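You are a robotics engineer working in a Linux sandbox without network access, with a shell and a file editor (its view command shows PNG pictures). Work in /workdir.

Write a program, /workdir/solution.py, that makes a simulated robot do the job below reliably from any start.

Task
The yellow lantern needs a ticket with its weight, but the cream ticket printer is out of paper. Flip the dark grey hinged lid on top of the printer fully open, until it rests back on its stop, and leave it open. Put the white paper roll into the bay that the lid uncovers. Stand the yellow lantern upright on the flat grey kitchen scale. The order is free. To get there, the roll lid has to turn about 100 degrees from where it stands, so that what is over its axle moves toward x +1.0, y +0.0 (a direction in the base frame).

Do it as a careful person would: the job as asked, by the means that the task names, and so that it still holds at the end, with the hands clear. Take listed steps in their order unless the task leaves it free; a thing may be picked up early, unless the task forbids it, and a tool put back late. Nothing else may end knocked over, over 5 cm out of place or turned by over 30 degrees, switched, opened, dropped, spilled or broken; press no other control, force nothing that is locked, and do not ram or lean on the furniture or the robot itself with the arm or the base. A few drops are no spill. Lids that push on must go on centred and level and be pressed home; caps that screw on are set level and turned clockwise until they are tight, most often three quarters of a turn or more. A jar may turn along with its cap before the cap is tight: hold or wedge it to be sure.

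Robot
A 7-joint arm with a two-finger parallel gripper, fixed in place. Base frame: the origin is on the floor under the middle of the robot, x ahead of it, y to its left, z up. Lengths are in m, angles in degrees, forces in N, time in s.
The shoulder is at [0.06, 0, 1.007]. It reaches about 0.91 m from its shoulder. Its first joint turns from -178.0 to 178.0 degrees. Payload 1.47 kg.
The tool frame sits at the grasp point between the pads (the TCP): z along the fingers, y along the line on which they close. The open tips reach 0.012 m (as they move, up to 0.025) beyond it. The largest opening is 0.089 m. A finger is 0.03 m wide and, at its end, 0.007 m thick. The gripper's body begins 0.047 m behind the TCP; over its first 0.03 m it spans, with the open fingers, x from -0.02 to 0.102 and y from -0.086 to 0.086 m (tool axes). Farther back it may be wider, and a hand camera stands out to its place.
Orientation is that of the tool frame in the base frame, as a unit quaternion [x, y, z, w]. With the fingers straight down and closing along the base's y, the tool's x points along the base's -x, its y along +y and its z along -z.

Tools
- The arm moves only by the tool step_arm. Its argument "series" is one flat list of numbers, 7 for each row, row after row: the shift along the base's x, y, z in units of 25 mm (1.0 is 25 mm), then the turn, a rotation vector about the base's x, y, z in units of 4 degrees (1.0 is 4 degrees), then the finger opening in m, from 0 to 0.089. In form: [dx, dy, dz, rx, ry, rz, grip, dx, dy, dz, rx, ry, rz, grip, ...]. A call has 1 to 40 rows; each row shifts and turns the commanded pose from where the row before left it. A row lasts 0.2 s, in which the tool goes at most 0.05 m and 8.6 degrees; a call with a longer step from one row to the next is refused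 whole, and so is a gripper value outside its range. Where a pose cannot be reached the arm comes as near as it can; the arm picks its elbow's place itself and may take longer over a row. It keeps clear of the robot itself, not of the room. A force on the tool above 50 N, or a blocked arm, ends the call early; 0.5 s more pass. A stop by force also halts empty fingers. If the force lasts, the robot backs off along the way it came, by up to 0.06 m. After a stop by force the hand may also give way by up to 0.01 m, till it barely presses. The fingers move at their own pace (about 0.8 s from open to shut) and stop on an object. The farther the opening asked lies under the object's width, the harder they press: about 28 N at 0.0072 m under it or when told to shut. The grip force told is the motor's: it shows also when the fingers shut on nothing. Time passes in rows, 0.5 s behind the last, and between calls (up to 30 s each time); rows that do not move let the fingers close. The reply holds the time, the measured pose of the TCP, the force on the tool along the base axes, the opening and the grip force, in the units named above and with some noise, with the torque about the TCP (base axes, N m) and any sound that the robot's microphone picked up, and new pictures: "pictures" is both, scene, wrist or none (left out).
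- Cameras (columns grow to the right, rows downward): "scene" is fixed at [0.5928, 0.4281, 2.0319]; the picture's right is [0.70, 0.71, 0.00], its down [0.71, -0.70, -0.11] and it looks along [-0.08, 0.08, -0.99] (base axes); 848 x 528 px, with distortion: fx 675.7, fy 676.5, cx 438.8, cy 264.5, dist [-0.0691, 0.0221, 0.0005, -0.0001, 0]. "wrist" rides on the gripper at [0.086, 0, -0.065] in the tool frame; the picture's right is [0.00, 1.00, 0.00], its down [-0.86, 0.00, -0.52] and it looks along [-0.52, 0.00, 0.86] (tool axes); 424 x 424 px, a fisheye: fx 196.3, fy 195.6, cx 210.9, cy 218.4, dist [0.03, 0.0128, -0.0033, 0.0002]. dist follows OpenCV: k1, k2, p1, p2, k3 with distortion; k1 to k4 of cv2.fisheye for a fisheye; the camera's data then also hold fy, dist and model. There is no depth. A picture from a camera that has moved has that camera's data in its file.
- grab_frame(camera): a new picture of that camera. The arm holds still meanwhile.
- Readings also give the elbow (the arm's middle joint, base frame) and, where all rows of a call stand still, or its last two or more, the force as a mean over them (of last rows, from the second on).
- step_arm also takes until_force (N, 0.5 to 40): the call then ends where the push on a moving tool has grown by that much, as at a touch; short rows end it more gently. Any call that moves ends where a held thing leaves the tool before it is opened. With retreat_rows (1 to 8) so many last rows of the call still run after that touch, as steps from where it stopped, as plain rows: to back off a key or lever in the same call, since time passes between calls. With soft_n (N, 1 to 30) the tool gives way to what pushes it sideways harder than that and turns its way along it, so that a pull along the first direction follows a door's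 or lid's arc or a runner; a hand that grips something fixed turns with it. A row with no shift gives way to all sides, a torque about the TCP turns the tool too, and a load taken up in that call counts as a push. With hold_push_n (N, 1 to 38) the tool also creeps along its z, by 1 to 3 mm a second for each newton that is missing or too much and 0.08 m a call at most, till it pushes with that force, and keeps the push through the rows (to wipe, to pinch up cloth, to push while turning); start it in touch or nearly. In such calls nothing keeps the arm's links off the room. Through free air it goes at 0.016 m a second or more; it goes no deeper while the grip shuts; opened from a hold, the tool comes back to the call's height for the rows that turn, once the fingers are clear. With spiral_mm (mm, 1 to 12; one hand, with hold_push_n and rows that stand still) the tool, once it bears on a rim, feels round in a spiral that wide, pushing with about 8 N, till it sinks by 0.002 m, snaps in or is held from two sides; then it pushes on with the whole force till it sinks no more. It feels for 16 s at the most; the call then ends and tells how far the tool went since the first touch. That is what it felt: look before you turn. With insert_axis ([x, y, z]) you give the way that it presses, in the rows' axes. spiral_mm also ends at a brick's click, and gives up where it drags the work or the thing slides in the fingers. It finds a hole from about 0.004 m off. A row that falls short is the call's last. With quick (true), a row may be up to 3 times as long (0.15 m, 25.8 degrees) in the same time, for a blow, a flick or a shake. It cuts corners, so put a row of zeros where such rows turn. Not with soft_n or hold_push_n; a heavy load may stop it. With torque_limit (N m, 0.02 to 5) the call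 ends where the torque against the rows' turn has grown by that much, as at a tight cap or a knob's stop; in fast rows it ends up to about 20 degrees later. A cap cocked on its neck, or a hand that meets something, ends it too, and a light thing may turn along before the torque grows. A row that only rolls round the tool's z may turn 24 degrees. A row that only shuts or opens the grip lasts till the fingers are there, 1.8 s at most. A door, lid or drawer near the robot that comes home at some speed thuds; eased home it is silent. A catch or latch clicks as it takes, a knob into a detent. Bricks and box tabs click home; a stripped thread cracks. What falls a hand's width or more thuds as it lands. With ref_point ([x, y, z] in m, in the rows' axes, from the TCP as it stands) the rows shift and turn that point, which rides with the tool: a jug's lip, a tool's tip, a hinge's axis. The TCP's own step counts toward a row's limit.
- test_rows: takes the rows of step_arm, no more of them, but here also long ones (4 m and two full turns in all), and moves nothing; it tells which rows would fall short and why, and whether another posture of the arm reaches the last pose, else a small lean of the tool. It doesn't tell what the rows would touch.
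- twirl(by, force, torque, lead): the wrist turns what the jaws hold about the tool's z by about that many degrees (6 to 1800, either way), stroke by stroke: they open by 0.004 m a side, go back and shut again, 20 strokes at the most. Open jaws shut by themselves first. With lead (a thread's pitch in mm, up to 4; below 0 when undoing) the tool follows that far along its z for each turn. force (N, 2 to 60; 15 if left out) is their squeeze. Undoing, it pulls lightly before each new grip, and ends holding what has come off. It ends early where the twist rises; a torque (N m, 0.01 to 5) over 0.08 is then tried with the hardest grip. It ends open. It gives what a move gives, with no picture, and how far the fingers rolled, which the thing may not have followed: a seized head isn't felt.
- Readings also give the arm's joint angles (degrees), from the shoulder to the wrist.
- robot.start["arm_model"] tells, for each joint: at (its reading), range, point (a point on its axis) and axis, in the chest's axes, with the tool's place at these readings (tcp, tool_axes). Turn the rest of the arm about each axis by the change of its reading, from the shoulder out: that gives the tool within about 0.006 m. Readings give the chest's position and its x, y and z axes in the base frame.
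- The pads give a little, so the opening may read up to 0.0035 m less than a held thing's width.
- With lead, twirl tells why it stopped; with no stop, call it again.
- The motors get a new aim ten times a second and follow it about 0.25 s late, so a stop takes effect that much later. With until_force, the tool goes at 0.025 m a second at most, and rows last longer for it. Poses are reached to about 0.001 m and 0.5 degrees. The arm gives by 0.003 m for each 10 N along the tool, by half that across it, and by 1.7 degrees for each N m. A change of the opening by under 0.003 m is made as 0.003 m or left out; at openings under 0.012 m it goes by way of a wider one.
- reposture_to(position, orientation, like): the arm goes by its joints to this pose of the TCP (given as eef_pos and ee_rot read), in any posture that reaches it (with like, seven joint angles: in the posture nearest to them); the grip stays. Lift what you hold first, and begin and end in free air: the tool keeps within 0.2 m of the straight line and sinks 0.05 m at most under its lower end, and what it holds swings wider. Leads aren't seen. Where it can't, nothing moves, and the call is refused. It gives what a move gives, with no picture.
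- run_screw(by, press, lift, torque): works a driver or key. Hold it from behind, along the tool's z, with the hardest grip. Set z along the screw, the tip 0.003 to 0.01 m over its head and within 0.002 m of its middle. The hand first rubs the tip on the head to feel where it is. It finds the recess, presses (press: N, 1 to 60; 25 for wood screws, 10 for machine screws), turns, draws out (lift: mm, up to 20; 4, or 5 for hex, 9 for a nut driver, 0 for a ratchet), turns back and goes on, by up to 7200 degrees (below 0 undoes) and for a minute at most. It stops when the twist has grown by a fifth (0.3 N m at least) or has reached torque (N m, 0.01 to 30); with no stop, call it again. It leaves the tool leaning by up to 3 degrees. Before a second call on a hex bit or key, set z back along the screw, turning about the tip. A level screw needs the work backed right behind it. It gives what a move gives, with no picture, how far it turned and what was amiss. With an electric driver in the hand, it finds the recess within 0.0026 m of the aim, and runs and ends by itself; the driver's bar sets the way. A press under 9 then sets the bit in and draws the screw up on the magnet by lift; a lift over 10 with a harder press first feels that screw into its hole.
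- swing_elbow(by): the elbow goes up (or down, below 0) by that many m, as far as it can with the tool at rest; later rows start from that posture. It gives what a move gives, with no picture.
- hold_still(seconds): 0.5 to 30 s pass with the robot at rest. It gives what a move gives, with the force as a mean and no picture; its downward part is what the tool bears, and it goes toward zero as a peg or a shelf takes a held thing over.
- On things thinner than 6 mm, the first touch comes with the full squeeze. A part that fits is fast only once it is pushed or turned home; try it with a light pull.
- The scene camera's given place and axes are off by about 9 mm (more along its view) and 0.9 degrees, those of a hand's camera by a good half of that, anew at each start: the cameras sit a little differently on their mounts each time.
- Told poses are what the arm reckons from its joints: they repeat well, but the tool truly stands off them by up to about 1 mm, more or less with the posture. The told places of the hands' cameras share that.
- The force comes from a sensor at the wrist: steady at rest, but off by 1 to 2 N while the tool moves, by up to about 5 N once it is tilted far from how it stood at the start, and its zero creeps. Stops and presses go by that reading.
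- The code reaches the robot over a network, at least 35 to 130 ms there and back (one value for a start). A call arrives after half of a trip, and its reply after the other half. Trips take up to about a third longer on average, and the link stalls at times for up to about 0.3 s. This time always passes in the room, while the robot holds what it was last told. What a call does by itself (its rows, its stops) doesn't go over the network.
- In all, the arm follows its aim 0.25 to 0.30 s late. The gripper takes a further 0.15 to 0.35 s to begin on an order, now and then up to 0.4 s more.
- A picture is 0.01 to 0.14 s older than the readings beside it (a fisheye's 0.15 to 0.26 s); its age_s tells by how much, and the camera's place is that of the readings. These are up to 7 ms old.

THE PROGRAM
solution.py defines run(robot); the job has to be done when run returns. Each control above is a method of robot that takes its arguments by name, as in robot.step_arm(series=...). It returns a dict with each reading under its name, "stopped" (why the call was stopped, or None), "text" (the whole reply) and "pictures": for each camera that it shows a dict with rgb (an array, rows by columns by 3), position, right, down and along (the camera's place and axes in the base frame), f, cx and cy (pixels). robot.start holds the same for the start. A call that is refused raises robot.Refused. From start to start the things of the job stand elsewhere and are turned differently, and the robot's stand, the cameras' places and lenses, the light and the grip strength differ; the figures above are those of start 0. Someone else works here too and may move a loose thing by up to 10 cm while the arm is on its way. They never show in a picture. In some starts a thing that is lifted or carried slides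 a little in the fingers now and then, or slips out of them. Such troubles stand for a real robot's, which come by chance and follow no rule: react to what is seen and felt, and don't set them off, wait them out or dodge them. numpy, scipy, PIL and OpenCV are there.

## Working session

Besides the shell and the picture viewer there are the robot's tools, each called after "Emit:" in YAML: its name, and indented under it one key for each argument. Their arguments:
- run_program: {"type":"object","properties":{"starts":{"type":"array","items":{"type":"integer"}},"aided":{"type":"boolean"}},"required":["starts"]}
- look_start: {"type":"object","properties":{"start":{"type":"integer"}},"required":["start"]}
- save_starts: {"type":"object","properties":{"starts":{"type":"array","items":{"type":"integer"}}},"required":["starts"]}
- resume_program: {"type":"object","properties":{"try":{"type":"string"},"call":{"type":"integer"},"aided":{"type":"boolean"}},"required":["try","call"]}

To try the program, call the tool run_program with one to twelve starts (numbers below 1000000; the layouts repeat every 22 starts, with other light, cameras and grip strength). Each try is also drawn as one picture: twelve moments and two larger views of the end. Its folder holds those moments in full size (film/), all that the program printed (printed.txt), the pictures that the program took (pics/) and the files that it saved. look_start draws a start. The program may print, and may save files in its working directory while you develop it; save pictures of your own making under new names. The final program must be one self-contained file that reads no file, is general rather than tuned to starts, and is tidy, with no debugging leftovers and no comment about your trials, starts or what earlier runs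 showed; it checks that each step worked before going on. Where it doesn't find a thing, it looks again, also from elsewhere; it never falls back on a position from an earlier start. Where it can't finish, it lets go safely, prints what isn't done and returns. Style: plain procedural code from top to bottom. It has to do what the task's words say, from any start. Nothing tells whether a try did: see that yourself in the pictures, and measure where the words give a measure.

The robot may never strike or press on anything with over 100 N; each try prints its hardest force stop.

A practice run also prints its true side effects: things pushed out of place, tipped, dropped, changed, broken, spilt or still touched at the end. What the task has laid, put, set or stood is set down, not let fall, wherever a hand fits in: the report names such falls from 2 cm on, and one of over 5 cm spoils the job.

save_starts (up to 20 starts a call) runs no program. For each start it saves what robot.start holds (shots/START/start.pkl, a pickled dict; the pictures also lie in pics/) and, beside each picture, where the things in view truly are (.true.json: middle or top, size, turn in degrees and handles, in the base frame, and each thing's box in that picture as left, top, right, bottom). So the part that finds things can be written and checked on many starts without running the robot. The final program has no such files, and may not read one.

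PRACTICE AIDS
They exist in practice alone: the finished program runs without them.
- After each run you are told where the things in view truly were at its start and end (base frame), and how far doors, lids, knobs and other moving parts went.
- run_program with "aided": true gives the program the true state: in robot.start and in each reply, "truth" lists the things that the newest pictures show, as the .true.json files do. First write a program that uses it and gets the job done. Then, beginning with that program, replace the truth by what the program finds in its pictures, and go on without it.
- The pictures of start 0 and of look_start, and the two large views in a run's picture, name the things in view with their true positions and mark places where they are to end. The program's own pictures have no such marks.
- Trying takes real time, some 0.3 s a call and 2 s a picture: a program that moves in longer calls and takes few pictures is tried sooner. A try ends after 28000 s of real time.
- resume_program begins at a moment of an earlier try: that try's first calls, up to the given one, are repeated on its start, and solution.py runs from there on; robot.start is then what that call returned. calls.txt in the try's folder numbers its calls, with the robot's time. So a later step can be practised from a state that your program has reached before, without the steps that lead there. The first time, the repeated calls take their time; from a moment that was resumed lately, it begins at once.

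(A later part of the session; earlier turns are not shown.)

```bash
cd /workdir && mkdir -p dev && cat > dev/sheet.py <<'E'
import pickle,sys,numpy as np,cv2
def load(s): return pickle.load(open(f'/workdir/shots/{s}/start.pkl','rb'))
if __name__=='__main__':
  for k in range(0,24,6):
    ims=[]
    for s in range(k,k+6):
        im=load(s)['pictures']['scene']['rgb'][:,:,::-1].copy()
        cv2.putText(im,str(s),(5,25),0,0.9,(0,0,255),2)
        ims.append(im)
    cv2.imwrite(f'/workdir/dev/sheet{k}.png',np.vstack([np.hstack(ims[i:i+2]) for i in (0,2,4)]))
E
python3 dev/sheet.py; python3 - <<'E'
import json,pickle
for s in range(24):
    t=json.load(open(f'/workdir/shots/{s}/pics/000_scene.true.json'))['things']
    w=json.load(open(f'/workdir/shots/{s}/pics/000_wrist.true.json'))['things']
    d=pickle.load(open(f'/workdir/shots/{s}/start.pkl','rb'))
    print('==',s,d['eef_pos'],d['ee_rot'],d['joint angles'],d['pictures']['scene']['position'])
    seen=set()
    for x in t+w:
        key=(x['name'],str(x.get('centre')))
        if key in seen: continue
        seen.add(key)
        print('  ',{k:v for k,v in x.items() if k not in('box','moves','tilt','now','shut_open') })
E
```

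```text
== 0 [0.2982, 0.2403, 1.2568] [0.0, 1.0, 0.0, 0.0] [44.9, -15.2, 0.3, 83.3, 0.1, 111.9, -134.8] [0.5928 0.4281 2.0319]
   {'name': 'roll lid', 'centre': [0.681, 0.441, 0.99], 'handles': [[0.615, 0.443, 0.996]], 'axis': [0.0, 1.0, 0.0], 'pivot': [0.749, 0.439, 0.989]}
   {'name': 'ticket paper roll', 'centre': [0.308, 0.287, 0.93], 'size': [0.064, 0.064, 0.06], 'yaw': 64.0, 'foot_top_z': [0.9, 0.96]}
   {'name': 'yellow tealight lantern', 'centre': [0.253, 0.567, 0.967], 'size': [0.074, 0.074, 0.134], 'yaw': 79.0, 'foot_top_z': [0.9, 1.034]}
   {'name': 'kitchen scale pan', 'top': [0.468, 0.72, 0.918], 'size': [0.146, 0.14], 'yaw': -90.0}
   {'name': 'olive cockroach spray can', 'centre': [0.493, -0.048, 1.215], 'size': [0.053, 0.053, 0.235], 'yaw': -108.0, 'foot_top_z': [1.098, 1.333]}
   {'name': 'clear key', 'centre': [0.569, 0.425, 0.992], 'handles': [[0.569, 0.425, 0.996]], 'axis': [0.0, 0.0, -1.0]}
   {'name': 'olive cockroach spray can', 'centre': [0.553, -0.095, 1.215], 'size': [0.053, 0.053, 0.235], 'yaw': -88.0, 'foot_top_z': [1.098, 1.333]}
   {'name': 'print key', 'centre': [0.569, 0.47, 0.992], 'handles': [[0.569, 0.47, 0.996]], 'axis': [0.0, 0.0, -1.0]}
   {'name': 'olive cockroach spray can', 'centre': [0.67, 0.295, 1.017], 'size': [0.053, 0.053, 0.235], 'yaw': -90.0, 'foot_top_z': [0.9, 1.135]}
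== 1 [0.3837, 0.0472, 1.2619] [0.0, 1.0, 0.001, 0.001] [75.5, -26.8, -40.2, 82.5, -19.1, 117.1, -150.5] [ 0.3382 -0.2005  2.2562]
   {'name': 'roll lid', 'centre': [0.758, -0.134, 0.99], 'handles': [[0.712, -0.086, 0.996]], 'axis': [0.71, 0.71, 0.0], 'pivot': [0.805, -0.183, 0.989]}
   {'name': 'ticket paper roll', 'centre': [0.503, -0.064, 0.93], 'size': [0.064, 0.064, 0.06], 'yaw': -11.0, 'foot_top_z': [0.9, 0.96]}
   {'name': 'yellow tealight lantern', 'centre': [0.511, 0.311, 0.967], 'size': [0.074, 0.074, 0.134], 'yaw': 121.0, 'foot_top_z': [0.9, 1.034]}
   {'name': 'kitchen scale pan', 'top': [0.805, 0.214, 0.918], 'size': [0.146, 0.14], 'yaw': -135.0}
   {'name': 'clear key', 'centre': [0.667, -0.066, 0.992], 'handles': [[0.667, -0.066, 0.996]], 'axis': [0.0, 0.0, -1.0]}
   {'name': 'olive cockroach spray can', 'centre': [0.279, -0.347, 1.215], 'size': [0.053, 0.053, 0.235], 'yaw': -153.0, 'foot_top_z': [1.098, 1.333]}
   {'name': 'print key', 'centre': [0.699, -0.034, 0.992], 'handles': [[0.699, -0.034, 0.996]], 'axis': [0.0, 0.0, -1.0]}
== 2 [0.2893, -0.1364, 1.309] [0.001, 1.0, -0.001, 0.0] [-37.8, -20.0, 4.2, 76.0, 1.7, 123.9, 147.1] [ 0.822  -0.065   2.0016]
   {'name': 'roll lid', 'centre': [0.793, -0.169, 0.99], 'handles': [[0.748, -0.121, 0.996]], 'axis': [0.71, 0.71, 0.0], 'pivot': [0.84, -0.218, 0.989]}
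   {'name': 'ticket paper roll', 'centre': [0.603, -0.16, 0.93], 'size': [0.064, 0.064, 0.06], 'yaw': 66.0, 'foot_top_z': [0.9, 0.96]}
   {'name': 'yellow tealight lantern', 'centre': [0.581, 0.119, 0.967], 'size': [0.074, 0.074, 0.134], 'yaw': 174.0, 'foot_top_z': [0.9, 1.034]}
   {'name': 'kitchen scale pan', 'top': [0.84, 0.178, 0.918], 'size': [0.146, 0.14], 'yaw': -135.0}
   {'name': 'olive cockroach spray can', 'centre': [0.315, -0.382, 1.215], 'size': [0.053, 0.053, 0.235], 'yaw': -153.0, 'foot_top_z': [1.098, 1.333]}
   {'name': 'solar wall light box', 'centre': [0.255, -0.388, 1.523], 'size': [0.097, 0.05, 0.135], 'yaw': -135.0, 'foot_top_z': [1.455, 1.59]}
   {'name': 'olive cockroach spray can', 'centre': [0.324, -0.458, 1.215], 'size': [0.053, 0.053, 0.235], 'yaw': -133.0, 'foot_top_z': [1.098, 1.333]}
   {'name': 'solar wall light box', 'centre': [0.394, -0.377, 1.523], 'size': [0.097, 0.05, 0.135], 'yaw': -135.0, 'foot_top_z': [1.455, 1.59]}
   {'name': 'solar wall light box', 'centre': [0.294, -0.426, 1.523], 'size': [0.097, 0.05, 0.135], 'yaw': -136.0, 'foot_top_z': [1.455, 1.59]}
   {'name': 'solar wall light box', 'centre': [0.434, -0.413, 1.523], 'size': [0.097, 0.05, 0.135], 'yaw': -134.0, 'foot_top_z': [1.455, 1.59]}
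   {'name': 'olive cockroach spray can', 'centre': [0.47, -0.478, 1.215], 'size': [0.053, 0.053, 0.235], 'yaw': -151.0, 'foot_top_z': [1.098, 1.333]}
   {'name': 'olive cockroach spray can', 'centre': [0.333, -0.526, 1.215], 'size': [0.053, 0.053, 0.235], 'yaw': -148.0, 'foot_top_z': [1.098, 1.333]}
   {'name': 'olive cockroach spray can', 'centre': [0.281, -0.542, 1.215], 'size': [0.053, 0.053, 0.235], 'yaw': -148.0, 'foot_top_z': [1.098, 1.333]}
   {'name': 'olive cockroach spray can', 'centre': [0.43, -0.519, 1.215], 'size': [0.053, 0.053, 0.235], 'yaw': -124.0, 'foot_top_z': [1.098, 1.333]}
   {'name': 'solar wall light box', 'centre': [0.47, -0.454, 1.523], 'size': [0.097, 0.05, 0.135], 'yaw': -136.0, 'foot_top_z': [1.455, 1.59]}
   {'name': 'olive cockroach spray can', 'centre': [0.196, -0.555, 1.215], 'size': [0.053, 0.053, 0.235], 'yaw': -101.0, 'foot_top_z': [1.098, 1.333]}
== 3 [0.22, -0.2334, 1.3176] [0.0, 1.0, 0.0, 0.0] [-53.9, -15.5, -1.1, 70.2, -0.3, 125.3, 124.8] [0.5743 0.0117 2.0297]
   {'name': 'roll lid', 'centre': [0.793, -0.169, 0.99], 'handles': [[0.748, -0.121, 0.996]], 'axis': [0.71, 0.71, 0.0], 'pivot': [0.84, -0.218, 0.989]}
   {'name': 'ticket paper roll', 'centre': [0.527, 0.039, 0.93], 'size': [0.064, 0.064, 0.06], 'yaw': -14.0, 'foot_top_z': [0.9, 0.96]}
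   {'name': 'yellow tealight lantern', 'centre': [0.417, 0.127, 0.967], 'size': [0.074, 0.074, 0.134], 'yaw': -4.0, 'foot_top_z': [0.9, 1.034]}
   {'name': 'kitchen scale pan', 'top': [0.84, 0.178, 0.918], 'size': [0.146, 0.14], 'yaw': -135.0}
   {'name': 'olive cockroach spray can', 'centre': [0.315, -0.382, 1.215], 'size': [0.053, 0.053, 0.235], 'yaw': -153.0, 'foot_top_z': [1.098, 1.333]}
   {'name': 'solar wall light box', 'centre': [0.255, -0.388, 1.523], 'size': [0.097, 0.05, 0.135], 'yaw': -135.0, 'foot_top_z': [1.455, 1.59]}
   {'name': 'olive cockroach spray can', 'centre': [0.324, -0.458, 1.215], 'size': [0.053, 0.053, 0.235], 'yaw': -133.0, 'foot_top_z': [1.098, 1.333]}
   {'name': 'solar wall light box', 'centre': [0.294, -0.426, 1.523], 'size': [0.097, 0.05, 0.135], 'yaw': -136.0, 'foot_top_z': [1.455, 1.59]}
   {'name': 'solar wall light box', 'centre': [0.394, -0.377, 1.523], 'size': [0.097, 0.05, 0.135], 'yaw': -135.0, 'foot_top_z': [1.455, 1.59]}
   {'name': 'olive cockroach spray can', 'centre': [0.333, -0.526, 1.215], 'size': [0.053, 0.053, 0.235], 'yaw': -148.0, 'foot_top_z': [1.098, 1.333]}
   {'name': 'olive cockroach spray can', 'centre': [0.281, -0.542, 1.215], 'size': [0.053, 0.053, 0.235], 'yaw': -148.0, 'foot_top_z': [1.098, 1.333]}
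   {'name': 'olive cockroach spray can', 'centre': [0.196, -0.555, 1.215], 'size': [0.053, 0.053, 0.235], 'yaw': -101.0, 'foot_top_z': [1.098, 1.333]}
   {'name': 'solar wall light box', 'centre': [0.434, -0.413, 1.523], 'size': [0.097, 0.05, 0.135], 'yaw': -134.0, 'foot_top_z': [1.455, 1.59]}
   {'name': 'olive cockroach spray can', 'centre': [0.144, -0.566, 1.215], 'size': [0.053, 0.053, 0.235], 'yaw': -171.0, 'foot_top_z': [1.098, 1.333]}
   {'name': 'olive cockroach spray can', 'centre': [0.244, -0.581, 1.215], 'size': [0.053, 0.053, 0.235], 'yaw': -118.0, 'foot_top_z': [1.098, 1.333]}
   {'name': 'olive cockroach spray can', 'centre': [0.47, -0.478, 1.215], 'size': [0.053, 0.053, 0.235], 'yaw': -151.0, 'foot_top_z': [1.098, 1.333]}
== 4 [0.3033, -0.1037, 1.2671] [0.0, 1.0, 0.0, 0.0] [-88.8, -36.7, 29.9, 88.7, 20.7, 122.4, 127.4] [ 0.9617 -0.006   1.927 ]
   {'name': 'roll lid', 'centre': [0.793, -0.169, 0.99], 'handles': [[0.748, -0.121, 0.996]], 'axis': [0.71, 0.71, 0.0], 'pivot': [0.84, -0.218, 0.989]}
   {'name': 'ticket paper roll', 'centre': [0.543, -0.14, 0.93], 'size': [0.064, 0.064, 0.06], 'yaw': -134.0, 'foot_top_z': [0.9, 0.96]}
   {'name': 'yellow tealight lantern', 'centre': [0.652, 0.276, 0.967], 'size': [0.074, 0.074, 0.134], 'yaw': -31.0, 'foot_top_z': [0.9, 1.034]}
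   {'name': 'kitchen scale pan', 'top': [0.84, 0.178, 0.918], 'size': [0.146, 0.14], 'yaw': -135.0}
   {'name': 'olive cockroach spray can', 'centre': [0.315, -0.382, 1.215], 'size': [0.053, 0.053, 0.235], 'yaw': -153.0, 'foot_top_z': [1.098, 1.333]}
   {'name': 'olive cockroach spray can', 'centre': [0.324, -0.458, 1.215], 'size': [0.053, 0.053, 0.235], 'yaw': -133.0, 'foot_top_z': [1.098, 1.333]}
   {'name': 'solar wall light box', 'centre': [0.394, -0.377, 1.523], 'size': [0.097, 0.05, 0.135], 'yaw': -135.0, 'foot_top_z': [1.455, 1.59]}
   {'name': 'olive cockroach spray can', 'centre': [0.47, -0.478, 1.215], 'size': [0.053, 0.053, 0.235], 'yaw': -151.0, 'foot_top_z': [1.098, 1.333]}
   {'name': 'solar wall light box', 'centre': [0.434, -0.413, 1.523], 'size': [0.097, 0.05, 0.135], 'yaw': -134.0, 'foot_top_z': [1.455, 1.59]}
   {'name': 'olive cockroach spray can', 'centre': [0.333, -0.526, 1.215], 'size': [0.053, 0.053, 0.235], 'yaw': -148.0, 'foot_top_z': [1.098, 1.333]}
   {'name': 'olive cockroach spray can', 'centre': [0.43, -0.519, 1.215], 'size': [0.053, 0.053, 0.235], 'yaw': -124.0, 'foot_top_z': [1.098, 1.333]}
   {'name': 'olive cockroach spray can', 'centre': [0.281, -0.542, 1.215], 'size': [0.053, 0.053, 0.235], 'yaw': -148.0, 'foot_top_z': [1.098, 1.333]}
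== 5 [0.297, -0.12, 1.2811] [0.0, 1.0, 0.0, 0.0] [-100.2, -36.6, 32.2, 83.9, 23.1, 126.0, 120.6] [0.3462 0.0116 1.9197]
   {'name': 'roll lid', 'centre': [0.793, -0.169, 0.99], 'handles': [[0.748, -0.121, 0.996]], 'axis': [0.71, 0.71, 0.0], 'pivot': [0.84, -0.218, 0.989]}
   {'name': 'ticket paper roll', 'centre': [0.508, -0.026, 0.93], 'size': [0.064, 0.064, 0.06], 'yaw': -132.0, 'foot_top_z': [0.9, 0.96]}
   {'name': 'yellow tealight lantern', 'centre': [0.592, 0.172, 0.967], 'size': [0.074, 0.074, 0.134], 'yaw': 123.0, 'foot_top_z': [0.9, 1.034]}
   {'name': 'kitchen scale pan', 'top': [0.84, 0.178, 0.918], 'size': [0.146, 0.14], 'yaw': -135.0}
   {'name': 'olive cockroach spray can', 'centre': [0.315, -0.382, 1.215], 'size': [0.053, 0.053, 0.235], 'yaw': -153.0, 'foot_top_z': [1.098, 1.333]}
   {'name': 'olive cockroach spray can', 'centre': [0.324, -0.458, 1.215], 'size': [0.053, 0.053, 0.235], 'yaw': -133.0, 'foot_top_z': [1.098, 1.333]}
   {'name': 'solar wall light box', 'centre': [0.255, -0.388, 1.523], 'size': [0.097, 0.05, 0.135], 'yaw': -135.0, 'foot_top_z': [1.455, 1.59]}
   {'name': 'solar wall light box', 'centre': [0.394, -0.377, 1.523], 'size': [0.097, 0.05, 0.135], 'yaw': -135.0, 'foot_top_z': [1.455, 1.59]}
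   {'name': 'solar wall light box', 'centre': [0.294, -0.426, 1.523], 'size': [0.097, 0.05, 0.135], 'yaw': -136.0, 'foot_top_z': [1.455, 1.59]}
   {'name': 'solar wall light box', 'centre': [0.434, -0.413, 1.523], 'size': [0.097, 0.05, 0.135], 'yaw': -134.0, 'foot_top_z': [1.455, 1.59]}
   {'name': 'olive cockroach spray can', 'centre': [0.47, -0.478, 1.215], 'size': [0.053, 0.053, 0.235], 'yaw': -151.0, 'foot_top_z': [1.098, 1.333]}
   {'name': 'olive cockroach spray can', 'centre': [0.333, -0.526, 1.215], 'size': [0.053, 0.053, 0.235], 'yaw': -148.0, 'foot_top_z': [1.098, 1.333]}
   {'name': 'olive cockroach spray can', 'centre': [0.43, -0.519, 1.215], 'size': [0.053, 0.053, 0.235], 'yaw': -124.0, 'foot_top_z': [1.098, 1.333]}
   {'name': 'olive cockroach spray can', 'centre': [0.281, -0.542, 1.215], 'size': [0.053, 0.053, 0.235], 'yaw': -148.0, 'foot_top_z': [1.098, 1.333]}
   {'name': 'solar wall light box', 'centre': [0.47, -0.454, 1.523], 'size': [0.097, 0.05, 0.135], 'yaw': -136.0, 'foot_top_z': [1.455, 1.59]}
== 6 [0.3851, 0.2568, 1.2308] [0.0, 1.0, 0.001, 0.001] [35.3, -3.8, 2.8, 76.7, 0.2, 106.9, -141.9] [ 0.2685 -0.0808  2.2483]
   {'name': 'roll lid', 'centre': [0.793, -0.098, 0.99], 'handles': [[0.748, -0.051, 0.996]], 'axis': [0.71, 0.71, 0.0], 'pivot': [0.84, -0.148, 0.989]}
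   {'name': 'ticket paper roll', 'centre': [0.571, -0.083, 0.93], 'size': [0.064, 0.064, 0.06], 'yaw': 70.0, 'foot_top_z': [0.9, 0.96]}
   {'name': 'yellow tealight lantern', 'centre': [0.643, 0.147, 0.967], 'size': [0.074, 0.074, 0.134], 'yaw': 14.0, 'foot_top_z': [0.9, 1.034]}
   {'name': 'kitchen scale pan', 'top': [0.84, 0.249, 0.918], 'size': [0.146, 0.14], 'yaw': -135.0}
== 7 [0.3542, 0.1084, 1.2305] [0.0, 1.0, 0.0, 0.0] [83.4, -32.9, -35.5, 93.4, -20.1, 113.1, -135.7] [0.8155 0.1892 1.9392]
   {'name': 'roll lid', 'centre': [0.793, -0.169, 0.99], 'handles': [[0.748, -0.121, 0.996]], 'axis': [0.71, 0.71, 0.0], 'pivot': [0.84, -0.218, 0.989]}
   {'name': 'ticket paper roll', 'centre': [0.521, -0.087, 0.93], 'size': [0.064, 0.064, 0.06], 'yaw': 29.0, 'foot_top_z': [0.9, 0.96]}
   {'name': 'yellow tealight lantern', 'centre': [0.473, 0.098, 0.967], 'size': [0.074, 0.074, 0.134], 'yaw': -105.0, 'foot_top_z': [0.9, 1.034]}
   {'name': 'kitchen scale pan', 'top': [0.84, 0.178, 0.918], 'size': [0.146, 0.14], 'yaw': -135.0}
== 8 [0.3158, -0.0533, 1.2303] [0.001, 1.0, 0.0, 0.0] [-110.0, -57.0, 31.1, 96.0, 35.0, 131.1, 113.0] [ 0.8201 -0.0366  2.2972]
   {'name': 'roll lid', 'centre': [0.793, -0.169, 0.99], 'handles': [[0.748, -0.121, 0.996]], 'axis': [0.71, 0.71, 0.0], 'pivot': [0.84, -0.218, 0.989]}
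   {'name': 'ticket paper roll', 'centre': [0.518, 0.149, 0.93], 'size': [0.064, 0.064, 0.06], 'yaw': 86.0, 'foot_top_z': [0.9, 0.96]}
   {'name': 'yellow tealight lantern', 'centre': [0.593, 0.023, 0.967], 'size': [0.074, 0.074, 0.134], 'yaw': 63.0, 'foot_top_z': [0.9, 1.034]}
   {'name': 'kitchen scale pan', 'top': [0.84, 0.178, 0.918], 'size': [0.146, 0.14], 'yaw': -135.0}
   {'name': 'olive cockroach spray can', 'centre': [0.315, -0.382, 1.215], 'size': [0.053, 0.053, 0.235], 'yaw': -153.0, 'foot_top_z': [1.098, 1.333]}
   {'name': 'olive cockroach spray can', 'centre': [0.324, -0.458, 1.215], 'size': [0.053, 0.053, 0.235], 'yaw': -133.0, 'foot_top_z': [1.098, 1.333]}
   {'name': 'solar wall light box', 'centre': [0.394, -0.377, 1.523], 'size': [0.097, 0.05, 0.135], 'yaw': -135.0, 'foot_top_z': [1.455, 1.59]}
   {'name': 'solar wall light box', 'centre': [0.255, -0.388, 1.523], 'size': [0.097, 0.05, 0.135], 'yaw': -135.0, 'foot_top_z': [1.455, 1.59]}
== 9 [0.3628, -0.1278, 1.2591] [0.001, 1.0, 0.0, 0.0] [-40.1, -17.2, 12.0, 84.1, 3.8, 112.8, 153.0] [ 0.2063 -0.3085  1.9421]
   {'name': 'roll lid', 'centre': [0.491, -0.631, 0.99], 'handles': [[0.493, -0.565, 0.996]], 'axis': [1.0, 0.0, 0.0], 'pivot': [0.489, -0.699, 0.989]}
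   {'name': 'ticket paper roll', 'centre': [0.324, -0.358, 0.93], 'size': [0.064, 0.064, 0.06], 'yaw': 93.0, 'foot_top_z': [0.9, 0.96]}
   {'name': 'yellow tealight lantern', 'centre': [0.478, -0.247, 0.967], 'size': [0.074, 0.074, 0.134], 'yaw': 109.0, 'foot_top_z': [0.9, 1.034]}
   {'name': 'kitchen scale pan', 'top': [0.77, -0.418, 0.918], 'size': [0.146, 0.14], 'yaw': 180.0}
== 10 [0.3019, 0.1067, 1.2908] [0.0, 1.0, 0.0, 0.0] [73.1, -28.1, -25.2, 82.0, -13.9, 123.1, -137.1] [0.6281 0.3104 2.0028]
   {'name': 'roll lid', 'centre': [0.758, -0.134, 0.99], 'handles': [[0.712, -0.086, 0.996]], 'axis': [0.71, 0.71, 0.0], 'pivot': [0.805, -0.183, 0.989]}
   {'name': 'ticket paper roll', 'centre': [0.433, 0.213, 0.93], 'size': [0.064, 0.064, 0.06], 'yaw': -130.0, 'foot_top_z': [0.9, 0.96]}
< truncated lines 109-127 >
...7, -0.066, 0.992], 'handles': [[0.667, -0.066, 0.996]], 'axis': [0.0, 0.0, -1.0]}
== 14 [0.2176, -0.3258, 1.2307] [0.0, 1.0, 0.0, 0.0] [-63.1, -13.9, -0.8, 87.1, -0.2, 106.9, 116.1] [ 0.3021 -0.4014  2.0585]
   {'name': 'roll lid', 'centre': [0.491, -0.631, 0.99], 'handles': [[0.493, -0.565, 0.996]], 'axis': [1.0, 0.0, 0.0], 'pivot': [0.489, -0.699, 0.989]}
   {'name': 'ticket paper roll', 'centre': [0.355, -0.131, 0.93], 'size': [0.064, 0.064, 0.06], 'yaw': -122.0, 'foot_top_z': [0.9, 0.96]}
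   {'name': 'yellow tealight lantern', 'centre': [0.53, -0.277, 0.967], 'size': [0.074, 0.074, 0.134], 'yaw': -77.0, 'foot_top_z': [0.9, 1.034]}
   {'name': 'kitchen scale pan', 'top': [0.77, -0.418, 0.918], 'size': [0.146, 0.14], 'yaw': 180.0}
   {'name': 'olive cockroach spray can', 'centre': [0.002, -0.443, 1.215], 'size': [0.053, 0.053, 0.235], 'yaw': 162.0, 'foot_top_z': [1.098, 1.333]}
   {'name': 'solar wall light box', 'centre': [0.062, -0.495, 1.523], 'size': [0.097, 0.05, 0.135], 'yaw': 180.0, 'foot_top_z': [1.455, 1.59]}
   {'name': 'olive cockroach spray can', 'centre': [0.345, -0.62, 1.017], 'size': [0.053, 0.053, 0.235], 'yaw': 180.0, 'foot_top_z': [0.9, 1.135]}
   {'name': 'solar wall light box', 'centre': [-0.044, -0.405, 1.523], 'size': [0.097, 0.05, 0.135], 'yaw': 180.0, 'foot_top_z': [1.455, 1.59]}
   {'name': 'clear key', 'centre': [0.475, -0.519, 0.992], 'handles': [[0.475, -0.519, 0.996]], 'axis': [0.0, 0.0, -1.0]}
   {'name': 'print key', 'centre': [0.52, -0.519, 0.992], 'handles': [[0.52, -0.519, 0.996]], 'axis': [0.0, 0.0, -1.0]}
== 15 [0.2149, -0.2376, 1.2312] [0.0, 1.0, -0.001, 0.001] [-57.2, -27.7, 0.2, 98.3, 0.1, 109.3, 123.0] [0.6593 0.1892 1.9932]
   {'name': 'roll lid', 'centre': [0.793, -0.169, 0.99], 'handles': [[0.748, -0.121, 0.996]], 'axis': [0.71, 0.71, 0.0], 'pivot': [0.84, -0.218, 0.989]}
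   {'name': 'ticket paper roll', 'centre': [0.464, -0.069, 0.93], 'size': [0.064, 0.064, 0.06], 'yaw': 133.0, 'foot_top_z': [0.9, 0.96]}
   {'name': 'yellow tealight lantern', 'centre': [0.573, 0.031, 0.967], 'size': [0.074, 0.074, 0.134], 'yaw': -24.0, 'foot_top_z': [0.9, 1.034]}
   {'name': 'kitchen scale pan', 'top': [0.84, 0.178, 0.918], 'size': [0.146, 0.14], 'yaw': -135.0}
   {'name': 'olive cockroach spray can', 'centre': [0.315, -0.382, 1.215], 'size': [0.053, 0.053, 0.235], 'yaw': -153.0, 'foot_top_z': [1.098, 1.333]}
   {'name': 'olive cockroach spray can', 'centre': [0.324, -0.458, 1.215], 'size': [0.053, 0.053, 0.235], 'yaw': -133.0, 'foot_top_z': [1.098, 1.333]}
   {'name': 'olive cockroach spray can', 'centre': [0.281, -0.542, 1.215], 'size': [0.053, 0.053, 0.235], 'yaw': -148.0, 'foot_top_z': [1.098, 1.333]}
   {'name': 'olive cockroach spray can', 'centre': [0.333, -0.526, 1.215], 'size': [0.053, 0.053, 0.235], 'yaw': -148.0, 'foot_top_z': [1.098, 1.333]}
   {'name': 'olive cockroach spray can', 'centre': [0.196, -0.555, 1.215], 'size': [0.053, 0.053, 0.235], 'yaw': -101.0, 'foot_top_z': [1.098, 1.333]}
   {'name': 'olive cockroach spray can', 'centre': [0.144, -0.566, 1.215], 'size': [0.053, 0.053, 0.235], 'yaw': -171.0, 'foot_top_z': [1.098, 1.333]}
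   {'name': 'olive cockroach spray can', 'centre': [0.244, -0.581, 1.215], 'size': [0.053, 0.053, 0.235], 'yaw': -118.0, 'foot_top_z': [1.098, 1.333]}
   {'name': 'olive cockroach spray can', 'centre': [0.47, -0.478, 1.215], 'size': [0.053, 0.053, 0.235], 'yaw': -151.0, 'foot_top_z': [1.098, 1.333]}
   {'name': 'olive cockroach spray can', 'centre': [0.43, -0.519, 1.215], 'size': [0.053, 0.053, 0.235], 'yaw': -124.0, 'foot_top_z': [1.098, 1.333]}
   {'name': 'olive cockroach spray can', 'centre': [0.39, -0.559, 1.215], 'size': [0.053, 0.053, 0.235], 'yaw': -137.0, 'foot_top_z': [1.098, 1.333]}
   {'name': 'olive cockroach spray can', 'centre': [0.195, -0.606, 1.215], 'size': [0.053, 0.053, 0.235], 'yaw': -100.0, 'foot_top_z': [1.098, 1.333]}
   {'name': 'bulk hose coupler pack', 'centre': [0.294, -0.367, 0.915], 'size': [0.19, 0.06, 0.2], 'yaw': -125.0, 'foot_top_z': [0.815, 1.015]}
== 16 [0.2172, -0.2355, 1.2836] [0.001, 1.0, 0.0, 0.001] [-56.5, -21.2, 0.1, 82.8, 0.1, 118.4, 123.7] [ 0.3961 -0.3953  1.9507]
   {'name': 'roll lid', 'centre': [0.491, -0.631, 0.99], 'handles': [[0.493, -0.565, 0.996]], 'axis': [1.0, 0.0, 0.0], 'pivot': [0.489, -0.699, 0.989]}
   {'name': 'ticket paper roll', 'centre': [0.529, -0.304, 0.93], 'size': [0.064, 0.064, 0.06], 'yaw': -28.0, 'foot_top_z': [0.9, 0.96]}
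   {'name': 'yellow tealight lantern', 'centre': [0.66, -0.152, 0.967], 'size': [0.074, 0.074, 0.134], 'yaw': -91.0, 'foot_top_z': [0.9, 1.034]}
   {'name': 'kitchen scale pan', 'top': [0.77, -0.418, 0.918], 'size': [0.146, 0.14], 'yaw': 180.0}
   {'name': 'olive cockroach spray can', 'centre': [0.002, -0.443, 1.215], 'size': [0.053, 0.053, 0.235], 'yaw': 162.0, 'foot_top_z': [1.098, 1.333]}
   {'name': 'olive cockroach spray can', 'centre': [0.044, -0.621, 1.215], 'size': [0.053, 0.053, 0.235], 'yaw': 164.0, 'foot_top_z': [1.098, 1.333]}
== 17 [0.3634, -0.146, 1.2307] [0.0, 1.0, 0.0, 0.0] [-36.9, -18.7, 7.9, 91.1, 2.6, 107.4, 151.3] [0.8472 0.1942 2.0445]
   {'name': 'roll lid', 'centre': [0.793, -0.169, 0.99], 'handles': [[0.748, -0.121, 0.996]], 'axis': [0.71, 0.71, 0.0], 'pivot': [0.84, -0.218, 0.989]}
   {'name': 'ticket paper roll', 'centre': [0.336, 0.101, 0.93], 'size': [0.064, 0.064, 0.06], 'yaw': 5.0, 'foot_top_z': [0.9, 0.96]}
   {'name': 'yellow tealight lantern', 'centre': [0.6, 0.122, 0.967], 'size': [0.074, 0.074, 0.134], 'yaw': 55.0, 'foot_top_z': [0.9, 1.034]}
   {'name': 'kitchen scale pan', 'top': [0.84, 0.178, 0.918], 'size': [0.146, 0.14], 'yaw': -135.0}
   {'name': 'olive cockroach spray can', 'centre': [0.315, -0.382, 1.215], 'size': [0.053, 0.053, 0.235], 'yaw': -153.0, 'foot_top_z': [1.098, 1.333]}
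   {'name': 'olive cockroach spray can', 'centre': [0.324, -0.458, 1.215], 'size': [0.053, 0.053, 0.235], 'yaw': -133.0, 'foot_top_z': [1.098, 1.333]}
   {'name': 'olive cockroach spray can', 'centre': [0.47, -0.478, 1.215], 'size': [0.053, 0.053, 0.235], 'yaw': -151.0, 'foot_top_z': [1.098, 1.333]}
   {'name': 'olive cockroach spray can', 'centre': [0.43, -0.519, 1.215], 'size': [0.053, 0.053, 0.235], 'yaw': -124.0, 'foot_top_z': [1.098, 1.333]}
   {'name': 'olive cockroach spray can', 'centre': [0.333, -0.526, 1.215], 'size': [0.053, 0.053, 0.235], 'yaw': -148.0, 'foot_top_z': [1.098, 1.333]}
   {'name': 'olive cockroach spray can', 'centre': [0.512, -0.519, 1.215], 'size': [0.053, 0.053, 0.235], 'yaw': 178.0, 'foot_top_z': [1.098, 1.333]}
   {'name': 'bulk hose coupler pack', 'centre': [0.294, -0.367, 0.915], 'size': [0.19, 0.06, 0.2], 'yaw': -125.0, 'foot_top_z': [0.815, 1.015]}
   {'name': 'olive cockroach spray can', 'centre': [0.682, -0.265, 1.017], 'size': [0.053, 0.053, 0.235], 'yaw': -135.0, 'foot_top_z': [0.9, 1.135]}
   {'name': 'olive cockroach spray can', 'centre': [0.281, -0.542, 1.215], 'size': [0.053, 0.053, 0.235], 'yaw': -148.0, 'foot_top_z': [1.098, 1.333]}
   {'name': 'olive cockroach spray can', 'centre': [0.39, -0.559, 1.215], 'size': [0.053, 0.053, 0.235], 'yaw': -137.0, 'foot_top_z': [1.098, 1.333]}
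   {'name': 'clear key', 'centre': [0.703, -0.101, 0.992], 'handles': [[0.703, -0.101, 0.996]], 'axis': [0.0, 0.0, -1.0]}
   {'name': 'olive cockroach spray can', 'centre': [0.471, -0.56, 1.215], 'size': [0.053, 0.053, 0.235], 'yaw': -164.0, 'foot_top_z': [1.098, 1.333]}
== 18 [0.3896, 0.0414, 1.2631] [0.0, 1.0, 0.0, 0.001] [103.4, -39.9, -45.0, 79.1, -34.1, 126.1, -135.9] [0.941  0.1531 1.964 ]
   {'name': 'roll lid', 'centre': [0.793, -0.169, 0.99], 'handles': [[0.748, -0.121, 0.996]], 'axis': [0.71, 0.71, 0.0], 'pivot': [0.84, -0.218, 0.989]}
   {'name': 'ticket paper roll', 'centre': [0.484, 0.074, 0.93], 'size': [0.064, 0.064, 0.06], 'yaw': -121.0, 'foot_top_z': [0.9, 0.96]}
   {'name': 'yellow tealight lantern', 'centre': [0.478, 0.228, 0.967], 'size': [0.074, 0.074, 0.134], 'yaw': 73.0, 'foot_top_z': [0.9, 1.034]}
   {'name': 'kitchen scale pan', 'top': [0.84, 0.178, 0.918], 'size': [0.146, 0.14], 'yaw': -135.0}
   {'name': 'olive cockroach spray can', 'centre': [0.315, -0.382, 1.215], 'size': [0.053, 0.053, 0.235], 'yaw': -153.0, 'foot_top_z': [1.098, 1.333]}
   {'name': 'clear key', 'centre': [0.703, -0.101, 0.992], 'handles': [[0.703, -0.101, 0.996]], 'axis': [0.0, 0.0, -1.0]}
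== 19 [0.3917, -0.0057, 1.2309] [0.0, 1.0, 0.0, 0.0] [-88.4, -41.1, 43.5, 89.2, 31.3, 119.2, 143.6] [ 0.5459 -0.2814  1.9231]
   {'name': 'roll lid', 'centre': [0.723, -0.098, 0.99], 'handles': [[0.677, -0.051, 0.996]], 'axis': [0.71, 0.71, 0.0], 'pivot': [0.769, -0.148, 0.989]}
   {'name': 'ticket paper roll', 'centre': [0.404, 0.03, 0.93], 'size': [0.064, 0.064, 0.06], 'yaw': 59.0, 'foot_top_z': [0.9, 0.96]}
   {'name': 'yellow tealight lantern', 'centre': [0.521, 0.397, 0.967], 'size': [0.074, 0.074, 0.134], 'yaw': 160.0, 'foot_top_z': [0.9, 1.034]}
   {'name': 'kitchen scale pan', 'top': [0.769, 0.249, 0.918], 'size': [0.146, 0.14], 'yaw': -135.0}
   {'name': 'clear key', 'centre': [0.632, -0.031, 0.992], 'handles': [[0.632, -0.031, 0.996]], 'axis': [0.0, 0.0, -1.0]}
   {'name': 'olive cockroach spray can', 'centre': [0.244, -0.312, 1.215], 'size': [0.053, 0.053, 0.235], 'yaw': -153.0, 'foot_top_z': [1.098, 1.333]}
   {'name': 'print key', 'centre': [0.664, 0.001, 0.992], 'handles': [[0.664, 0.001, 0.996]], 'axis': [0.0, 0.0, -1.0]}
   {'name': 'olive cockroach spray can', 'centre': [0.612, -0.194, 1.017], 'size': [0.053, 0.053, 0.235], 'yaw': -135.0, 'foot_top_z': [0.9, 1.135]}
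   {'name': 'olive cockroach spray can', 'centre': [0.4, -0.408, 1.215], 'size': [0.053, 0.053, 0.235], 'yaw': -151.0, 'foot_top_z': [1.098, 1.333]}
   {'name': 'solar wall light box', 'centre': [0.323, -0.306, 1.523], 'size': [0.097, 0.05, 0.135], 'yaw': -135.0, 'foot_top_z': [1.455, 1.59]}
   {'name': 'printer power switch', 'centre': [0.745, 0.082, 0.991], 'handles': [[0.745, 0.082, 0.992]], 'axis': [-0.71, -0.71, 0.0]}
   {'name': 'olive cockroach spray can', 'centre': [0.441, -0.449, 1.215], 'size': [0.053, 0.053, 0.235], 'yaw': 178.0, 'foot_top_z': [1.098, 1.333]}
   {'name': 'solar wall light box', 'centre': [0.363, -0.342, 1.523], 'size': [0.097, 0.05, 0.135], 'yaw': -134.0, 'foot_top_z': [1.455, 1.59]}
   {'name': 'price ticket printer', 'centre': [0.715, -0.008, 1.017], 'size': [0.24, 0.275, 0.235], 'yaw': -135.0, 'foot_top_z': [0.9, 1.135]}
== 20 [0.2496, -0.2012, 1.3259] [0.0, 1.0, 0.0, 0.0] [-44.6, -15.0, -1.3, 67.7, -0.5, 127.3, 133.8] [ 0.8709 -0.1174  1.9948]
   {'name': 'roll lid', 'centre': [0.793, -0.169, 0.99], 'handles': [[0.748, -0.121, 0.996]], 'axis': [0.71, 0.71, 0.0], 'pivot': [0.84, -0.218, 0.989]}
   {'name': 'ticket paper roll', 'centre': [0.492, -0.088, 0.93], 'size': [0.064, 0.064, 0.06], 'yaw': -36.0, 'foot_top_z': [0.9, 0.96]}
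   {'name': 'yellow tealight lantern', 'centre': [0.455, 0.035, 0.967], 'size': [0.074, 0.074, 0.134], 'yaw': -10.0, 'foot_top_z': [0.9, 1.034]}
   {'name': 'kitchen scale pan', 'top': [0.84, 0.178, 0.918], 'size': [0.146, 0.14], 'yaw': -135.0}
   {'name': 'olive cockroach spray can', 'centre': [0.315, -0.382, 1.215], 'size': [0.053, 0.053, 0.235], 'yaw': -153.0, 'foot_top_z': [1.098, 1.333]}
   {'name': 'solar wall light box', 'centre': [0.255, -0.388, 1.523], 'size': [0.097, 0.05, 0.135], 'yaw': -135.0, 'foot_top_z': [1.455, 1.59]}
   {'name': 'olive cockroach spray can', 'centre': [0.324, -0.458, 1.215], 'size': [0.053, 0.053, 0.235], 'yaw': -133.0, 'foot_top_z': [1.098, 1.333]}
   {'name': 'solar wall light box', 'centre': [0.394, -0.377, 1.523], 'size': [0.097, 0.05, 0.135], 'yaw': -135.0, 'foot_top_z': [1.455, 1.59]}
   {'name': 'solar wall light box', 'centre': [0.294, -0.426, 1.523], 'size': [0.097, 0.05, 0.135], 'yaw': -136.0, 'foot_top_z': [1.455, 1.59]}
   {'name': 'solar wall light box', 'centre': [0.33, -0.466, 1.523], 'size': [0.097, 0.05, 0.135], 'yaw': -134.0, 'foot_top_z': [1.455, 1.59]}
   {'name': 'solar wall light box', 'centre': [0.434, -0.413, 1.523], 'size': [0.097, 0.05, 0.135], 'yaw': -134.0, 'foot_top_z': [1.455, 1.59]}
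   {'name': 'olive cockroach spray can', 'centre': [0.333, -0.526, 1.215], 'size': [0.053, 0.053, 0.235], 'yaw': -148.0, 'foot_top_z': [1.098, 1.333]}
   {'name': 'olive cockroach spray can', 'centre': [0.281, -0.542, 1.215], 'size': [0.053, 0.053, 0.235], 'yaw': -148.0, 'foot_top_z': [1.098, 1.333]}
   {'name': 'olive cockroach spray can', 'centre': [0.47, -0.478, 1.215], 'size': [0.053, 0.053, 0.235], 'yaw': -151.0, 'foot_top_z': [1.098, 1.333]}
   {'name': 'olive cockroach spray can', 'centre': [0.196, -0.555, 1.215], 'size': [0.053, 0.053, 0.235], 'yaw': -101.0, 'foot_top_z': [1.098, 1.333]}
   {'name': 'olive cockroach spray can', 'centre': [0.43, -0.519, 1.215], 'size': [0.053, 0.053, 0.235], 'yaw': -124.0, 'foot_top_z': [1.098, 1.333]}
== 21 [0.2796, 0.2275, 1.2805] [0.0, 1.0, 0.0, 0.0] [45.5, -15.9, 0.3, 79.0, 0.1, 116.9, -134.1] [0.9425 0.1028 2.0191]
   {'name': 'roll lid', 'centre': [0.793, -0.169, 0.99], 'handles': [[0.748, -0.121, 0.996]], 'axis': [0.71, 0.71, 0.0], 'pivot': [0.84, -0.218, 0.989]}
   {'name': 'ticket paper roll', 'centre': [0.343, 0.083, 0.93], 'size': [0.064, 0.064, 0.06], 'yaw': -104.0, 'foot_top_z': [0.9, 0.96]}
   {'name': 'yellow tealight lantern', 'centre': [0.527, -0.019, 0.967], 'size': [0.074, 0.074, 0.134], 'yaw': 47.0, 'foot_top_z': [0.9, 1.034]}
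   {'name': 'kitchen scale pan', 'top': [0.84, 0.178, 0.918], 'size': [0.146, 0.14], 'yaw': -135.0}
== 22 [0.1347, 0.2907, 1.315] [0.0, 1.0, 0.0, 0.0] [75.7, -12.9, 0.0, 68.5, 0.0, 124.4, -104.4] [0.433  0.5292 2.0398]
   {'name': 'roll lid', 'centre': [0.681, 0.441, 0.99], 'handles': [[0.615, 0.443, 0.996]], 'axis': [0.0, 1.0, 0.0], 'pivot': [0.749, 0.439, 0.989]}
   {'name': 'ticket paper roll', 'centre': [0.308, 0.287, 0.93], 'size': [0.064, 0.064, 0.06], 'yaw': 64.0, 'foot_top_z': [0.9, 0.96]}
   {'name': 'yellow tealight lantern', 'centre': [0.253, 0.567, 0.967], 'size': [0.074, 0.074, 0.134], 'yaw': 79.0, 'foot_top_z': [0.9, 1.034]}
   {'name': 'kitchen scale pan', 'top': [0.468, 0.72, 0.918], 'size': [0.146, 0.14], 'yaw': -90.0}
== 23 [0.317, 0.0455, 1.3167] [-0.001, 1.0, 0.0, 0.0] [82.6, -29.6, -33.6, 72.1, -21.3, 131.3, -141.8] [ 0.4928 -0.2468  1.9049]
   {'name': 'roll lid', 'centre': [0.758, -0.134, 0.99], 'handles': [[0.712, -0.086, 0.996]], 'axis': [0.71, 0.71, 0.0], 'pivot': [0.805, -0.183, 0.989]}
   {'name': 'ticket paper roll', 'centre': [0.503, -0.064, 0.93], 'size': [0.064, 0.064, 0.06], 'yaw': -11.0, 'foot_top_z': [0.9, 0.96]}
   {'name': 'yellow tealight lantern', 'centre': [0.511, 0.311, 0.967], 'size': [0.074, 0.074, 0.134], 'yaw': 121.0, 'foot_top_z': [0.9, 1.034]}
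   {'name': 'kitchen scale pan', 'top': [0.805, 0.214, 0.918], 'size': [0.146, 0.14], 'yaw': -135.0}
   {'name': 'olive cockroach spray can', 'centre': [0.279, -0.347, 1.215], 'size': [0.053, 0.053, 0.235], 'yaw': -153.0, 'foot_top_z': [1.098, 1.333]}
```

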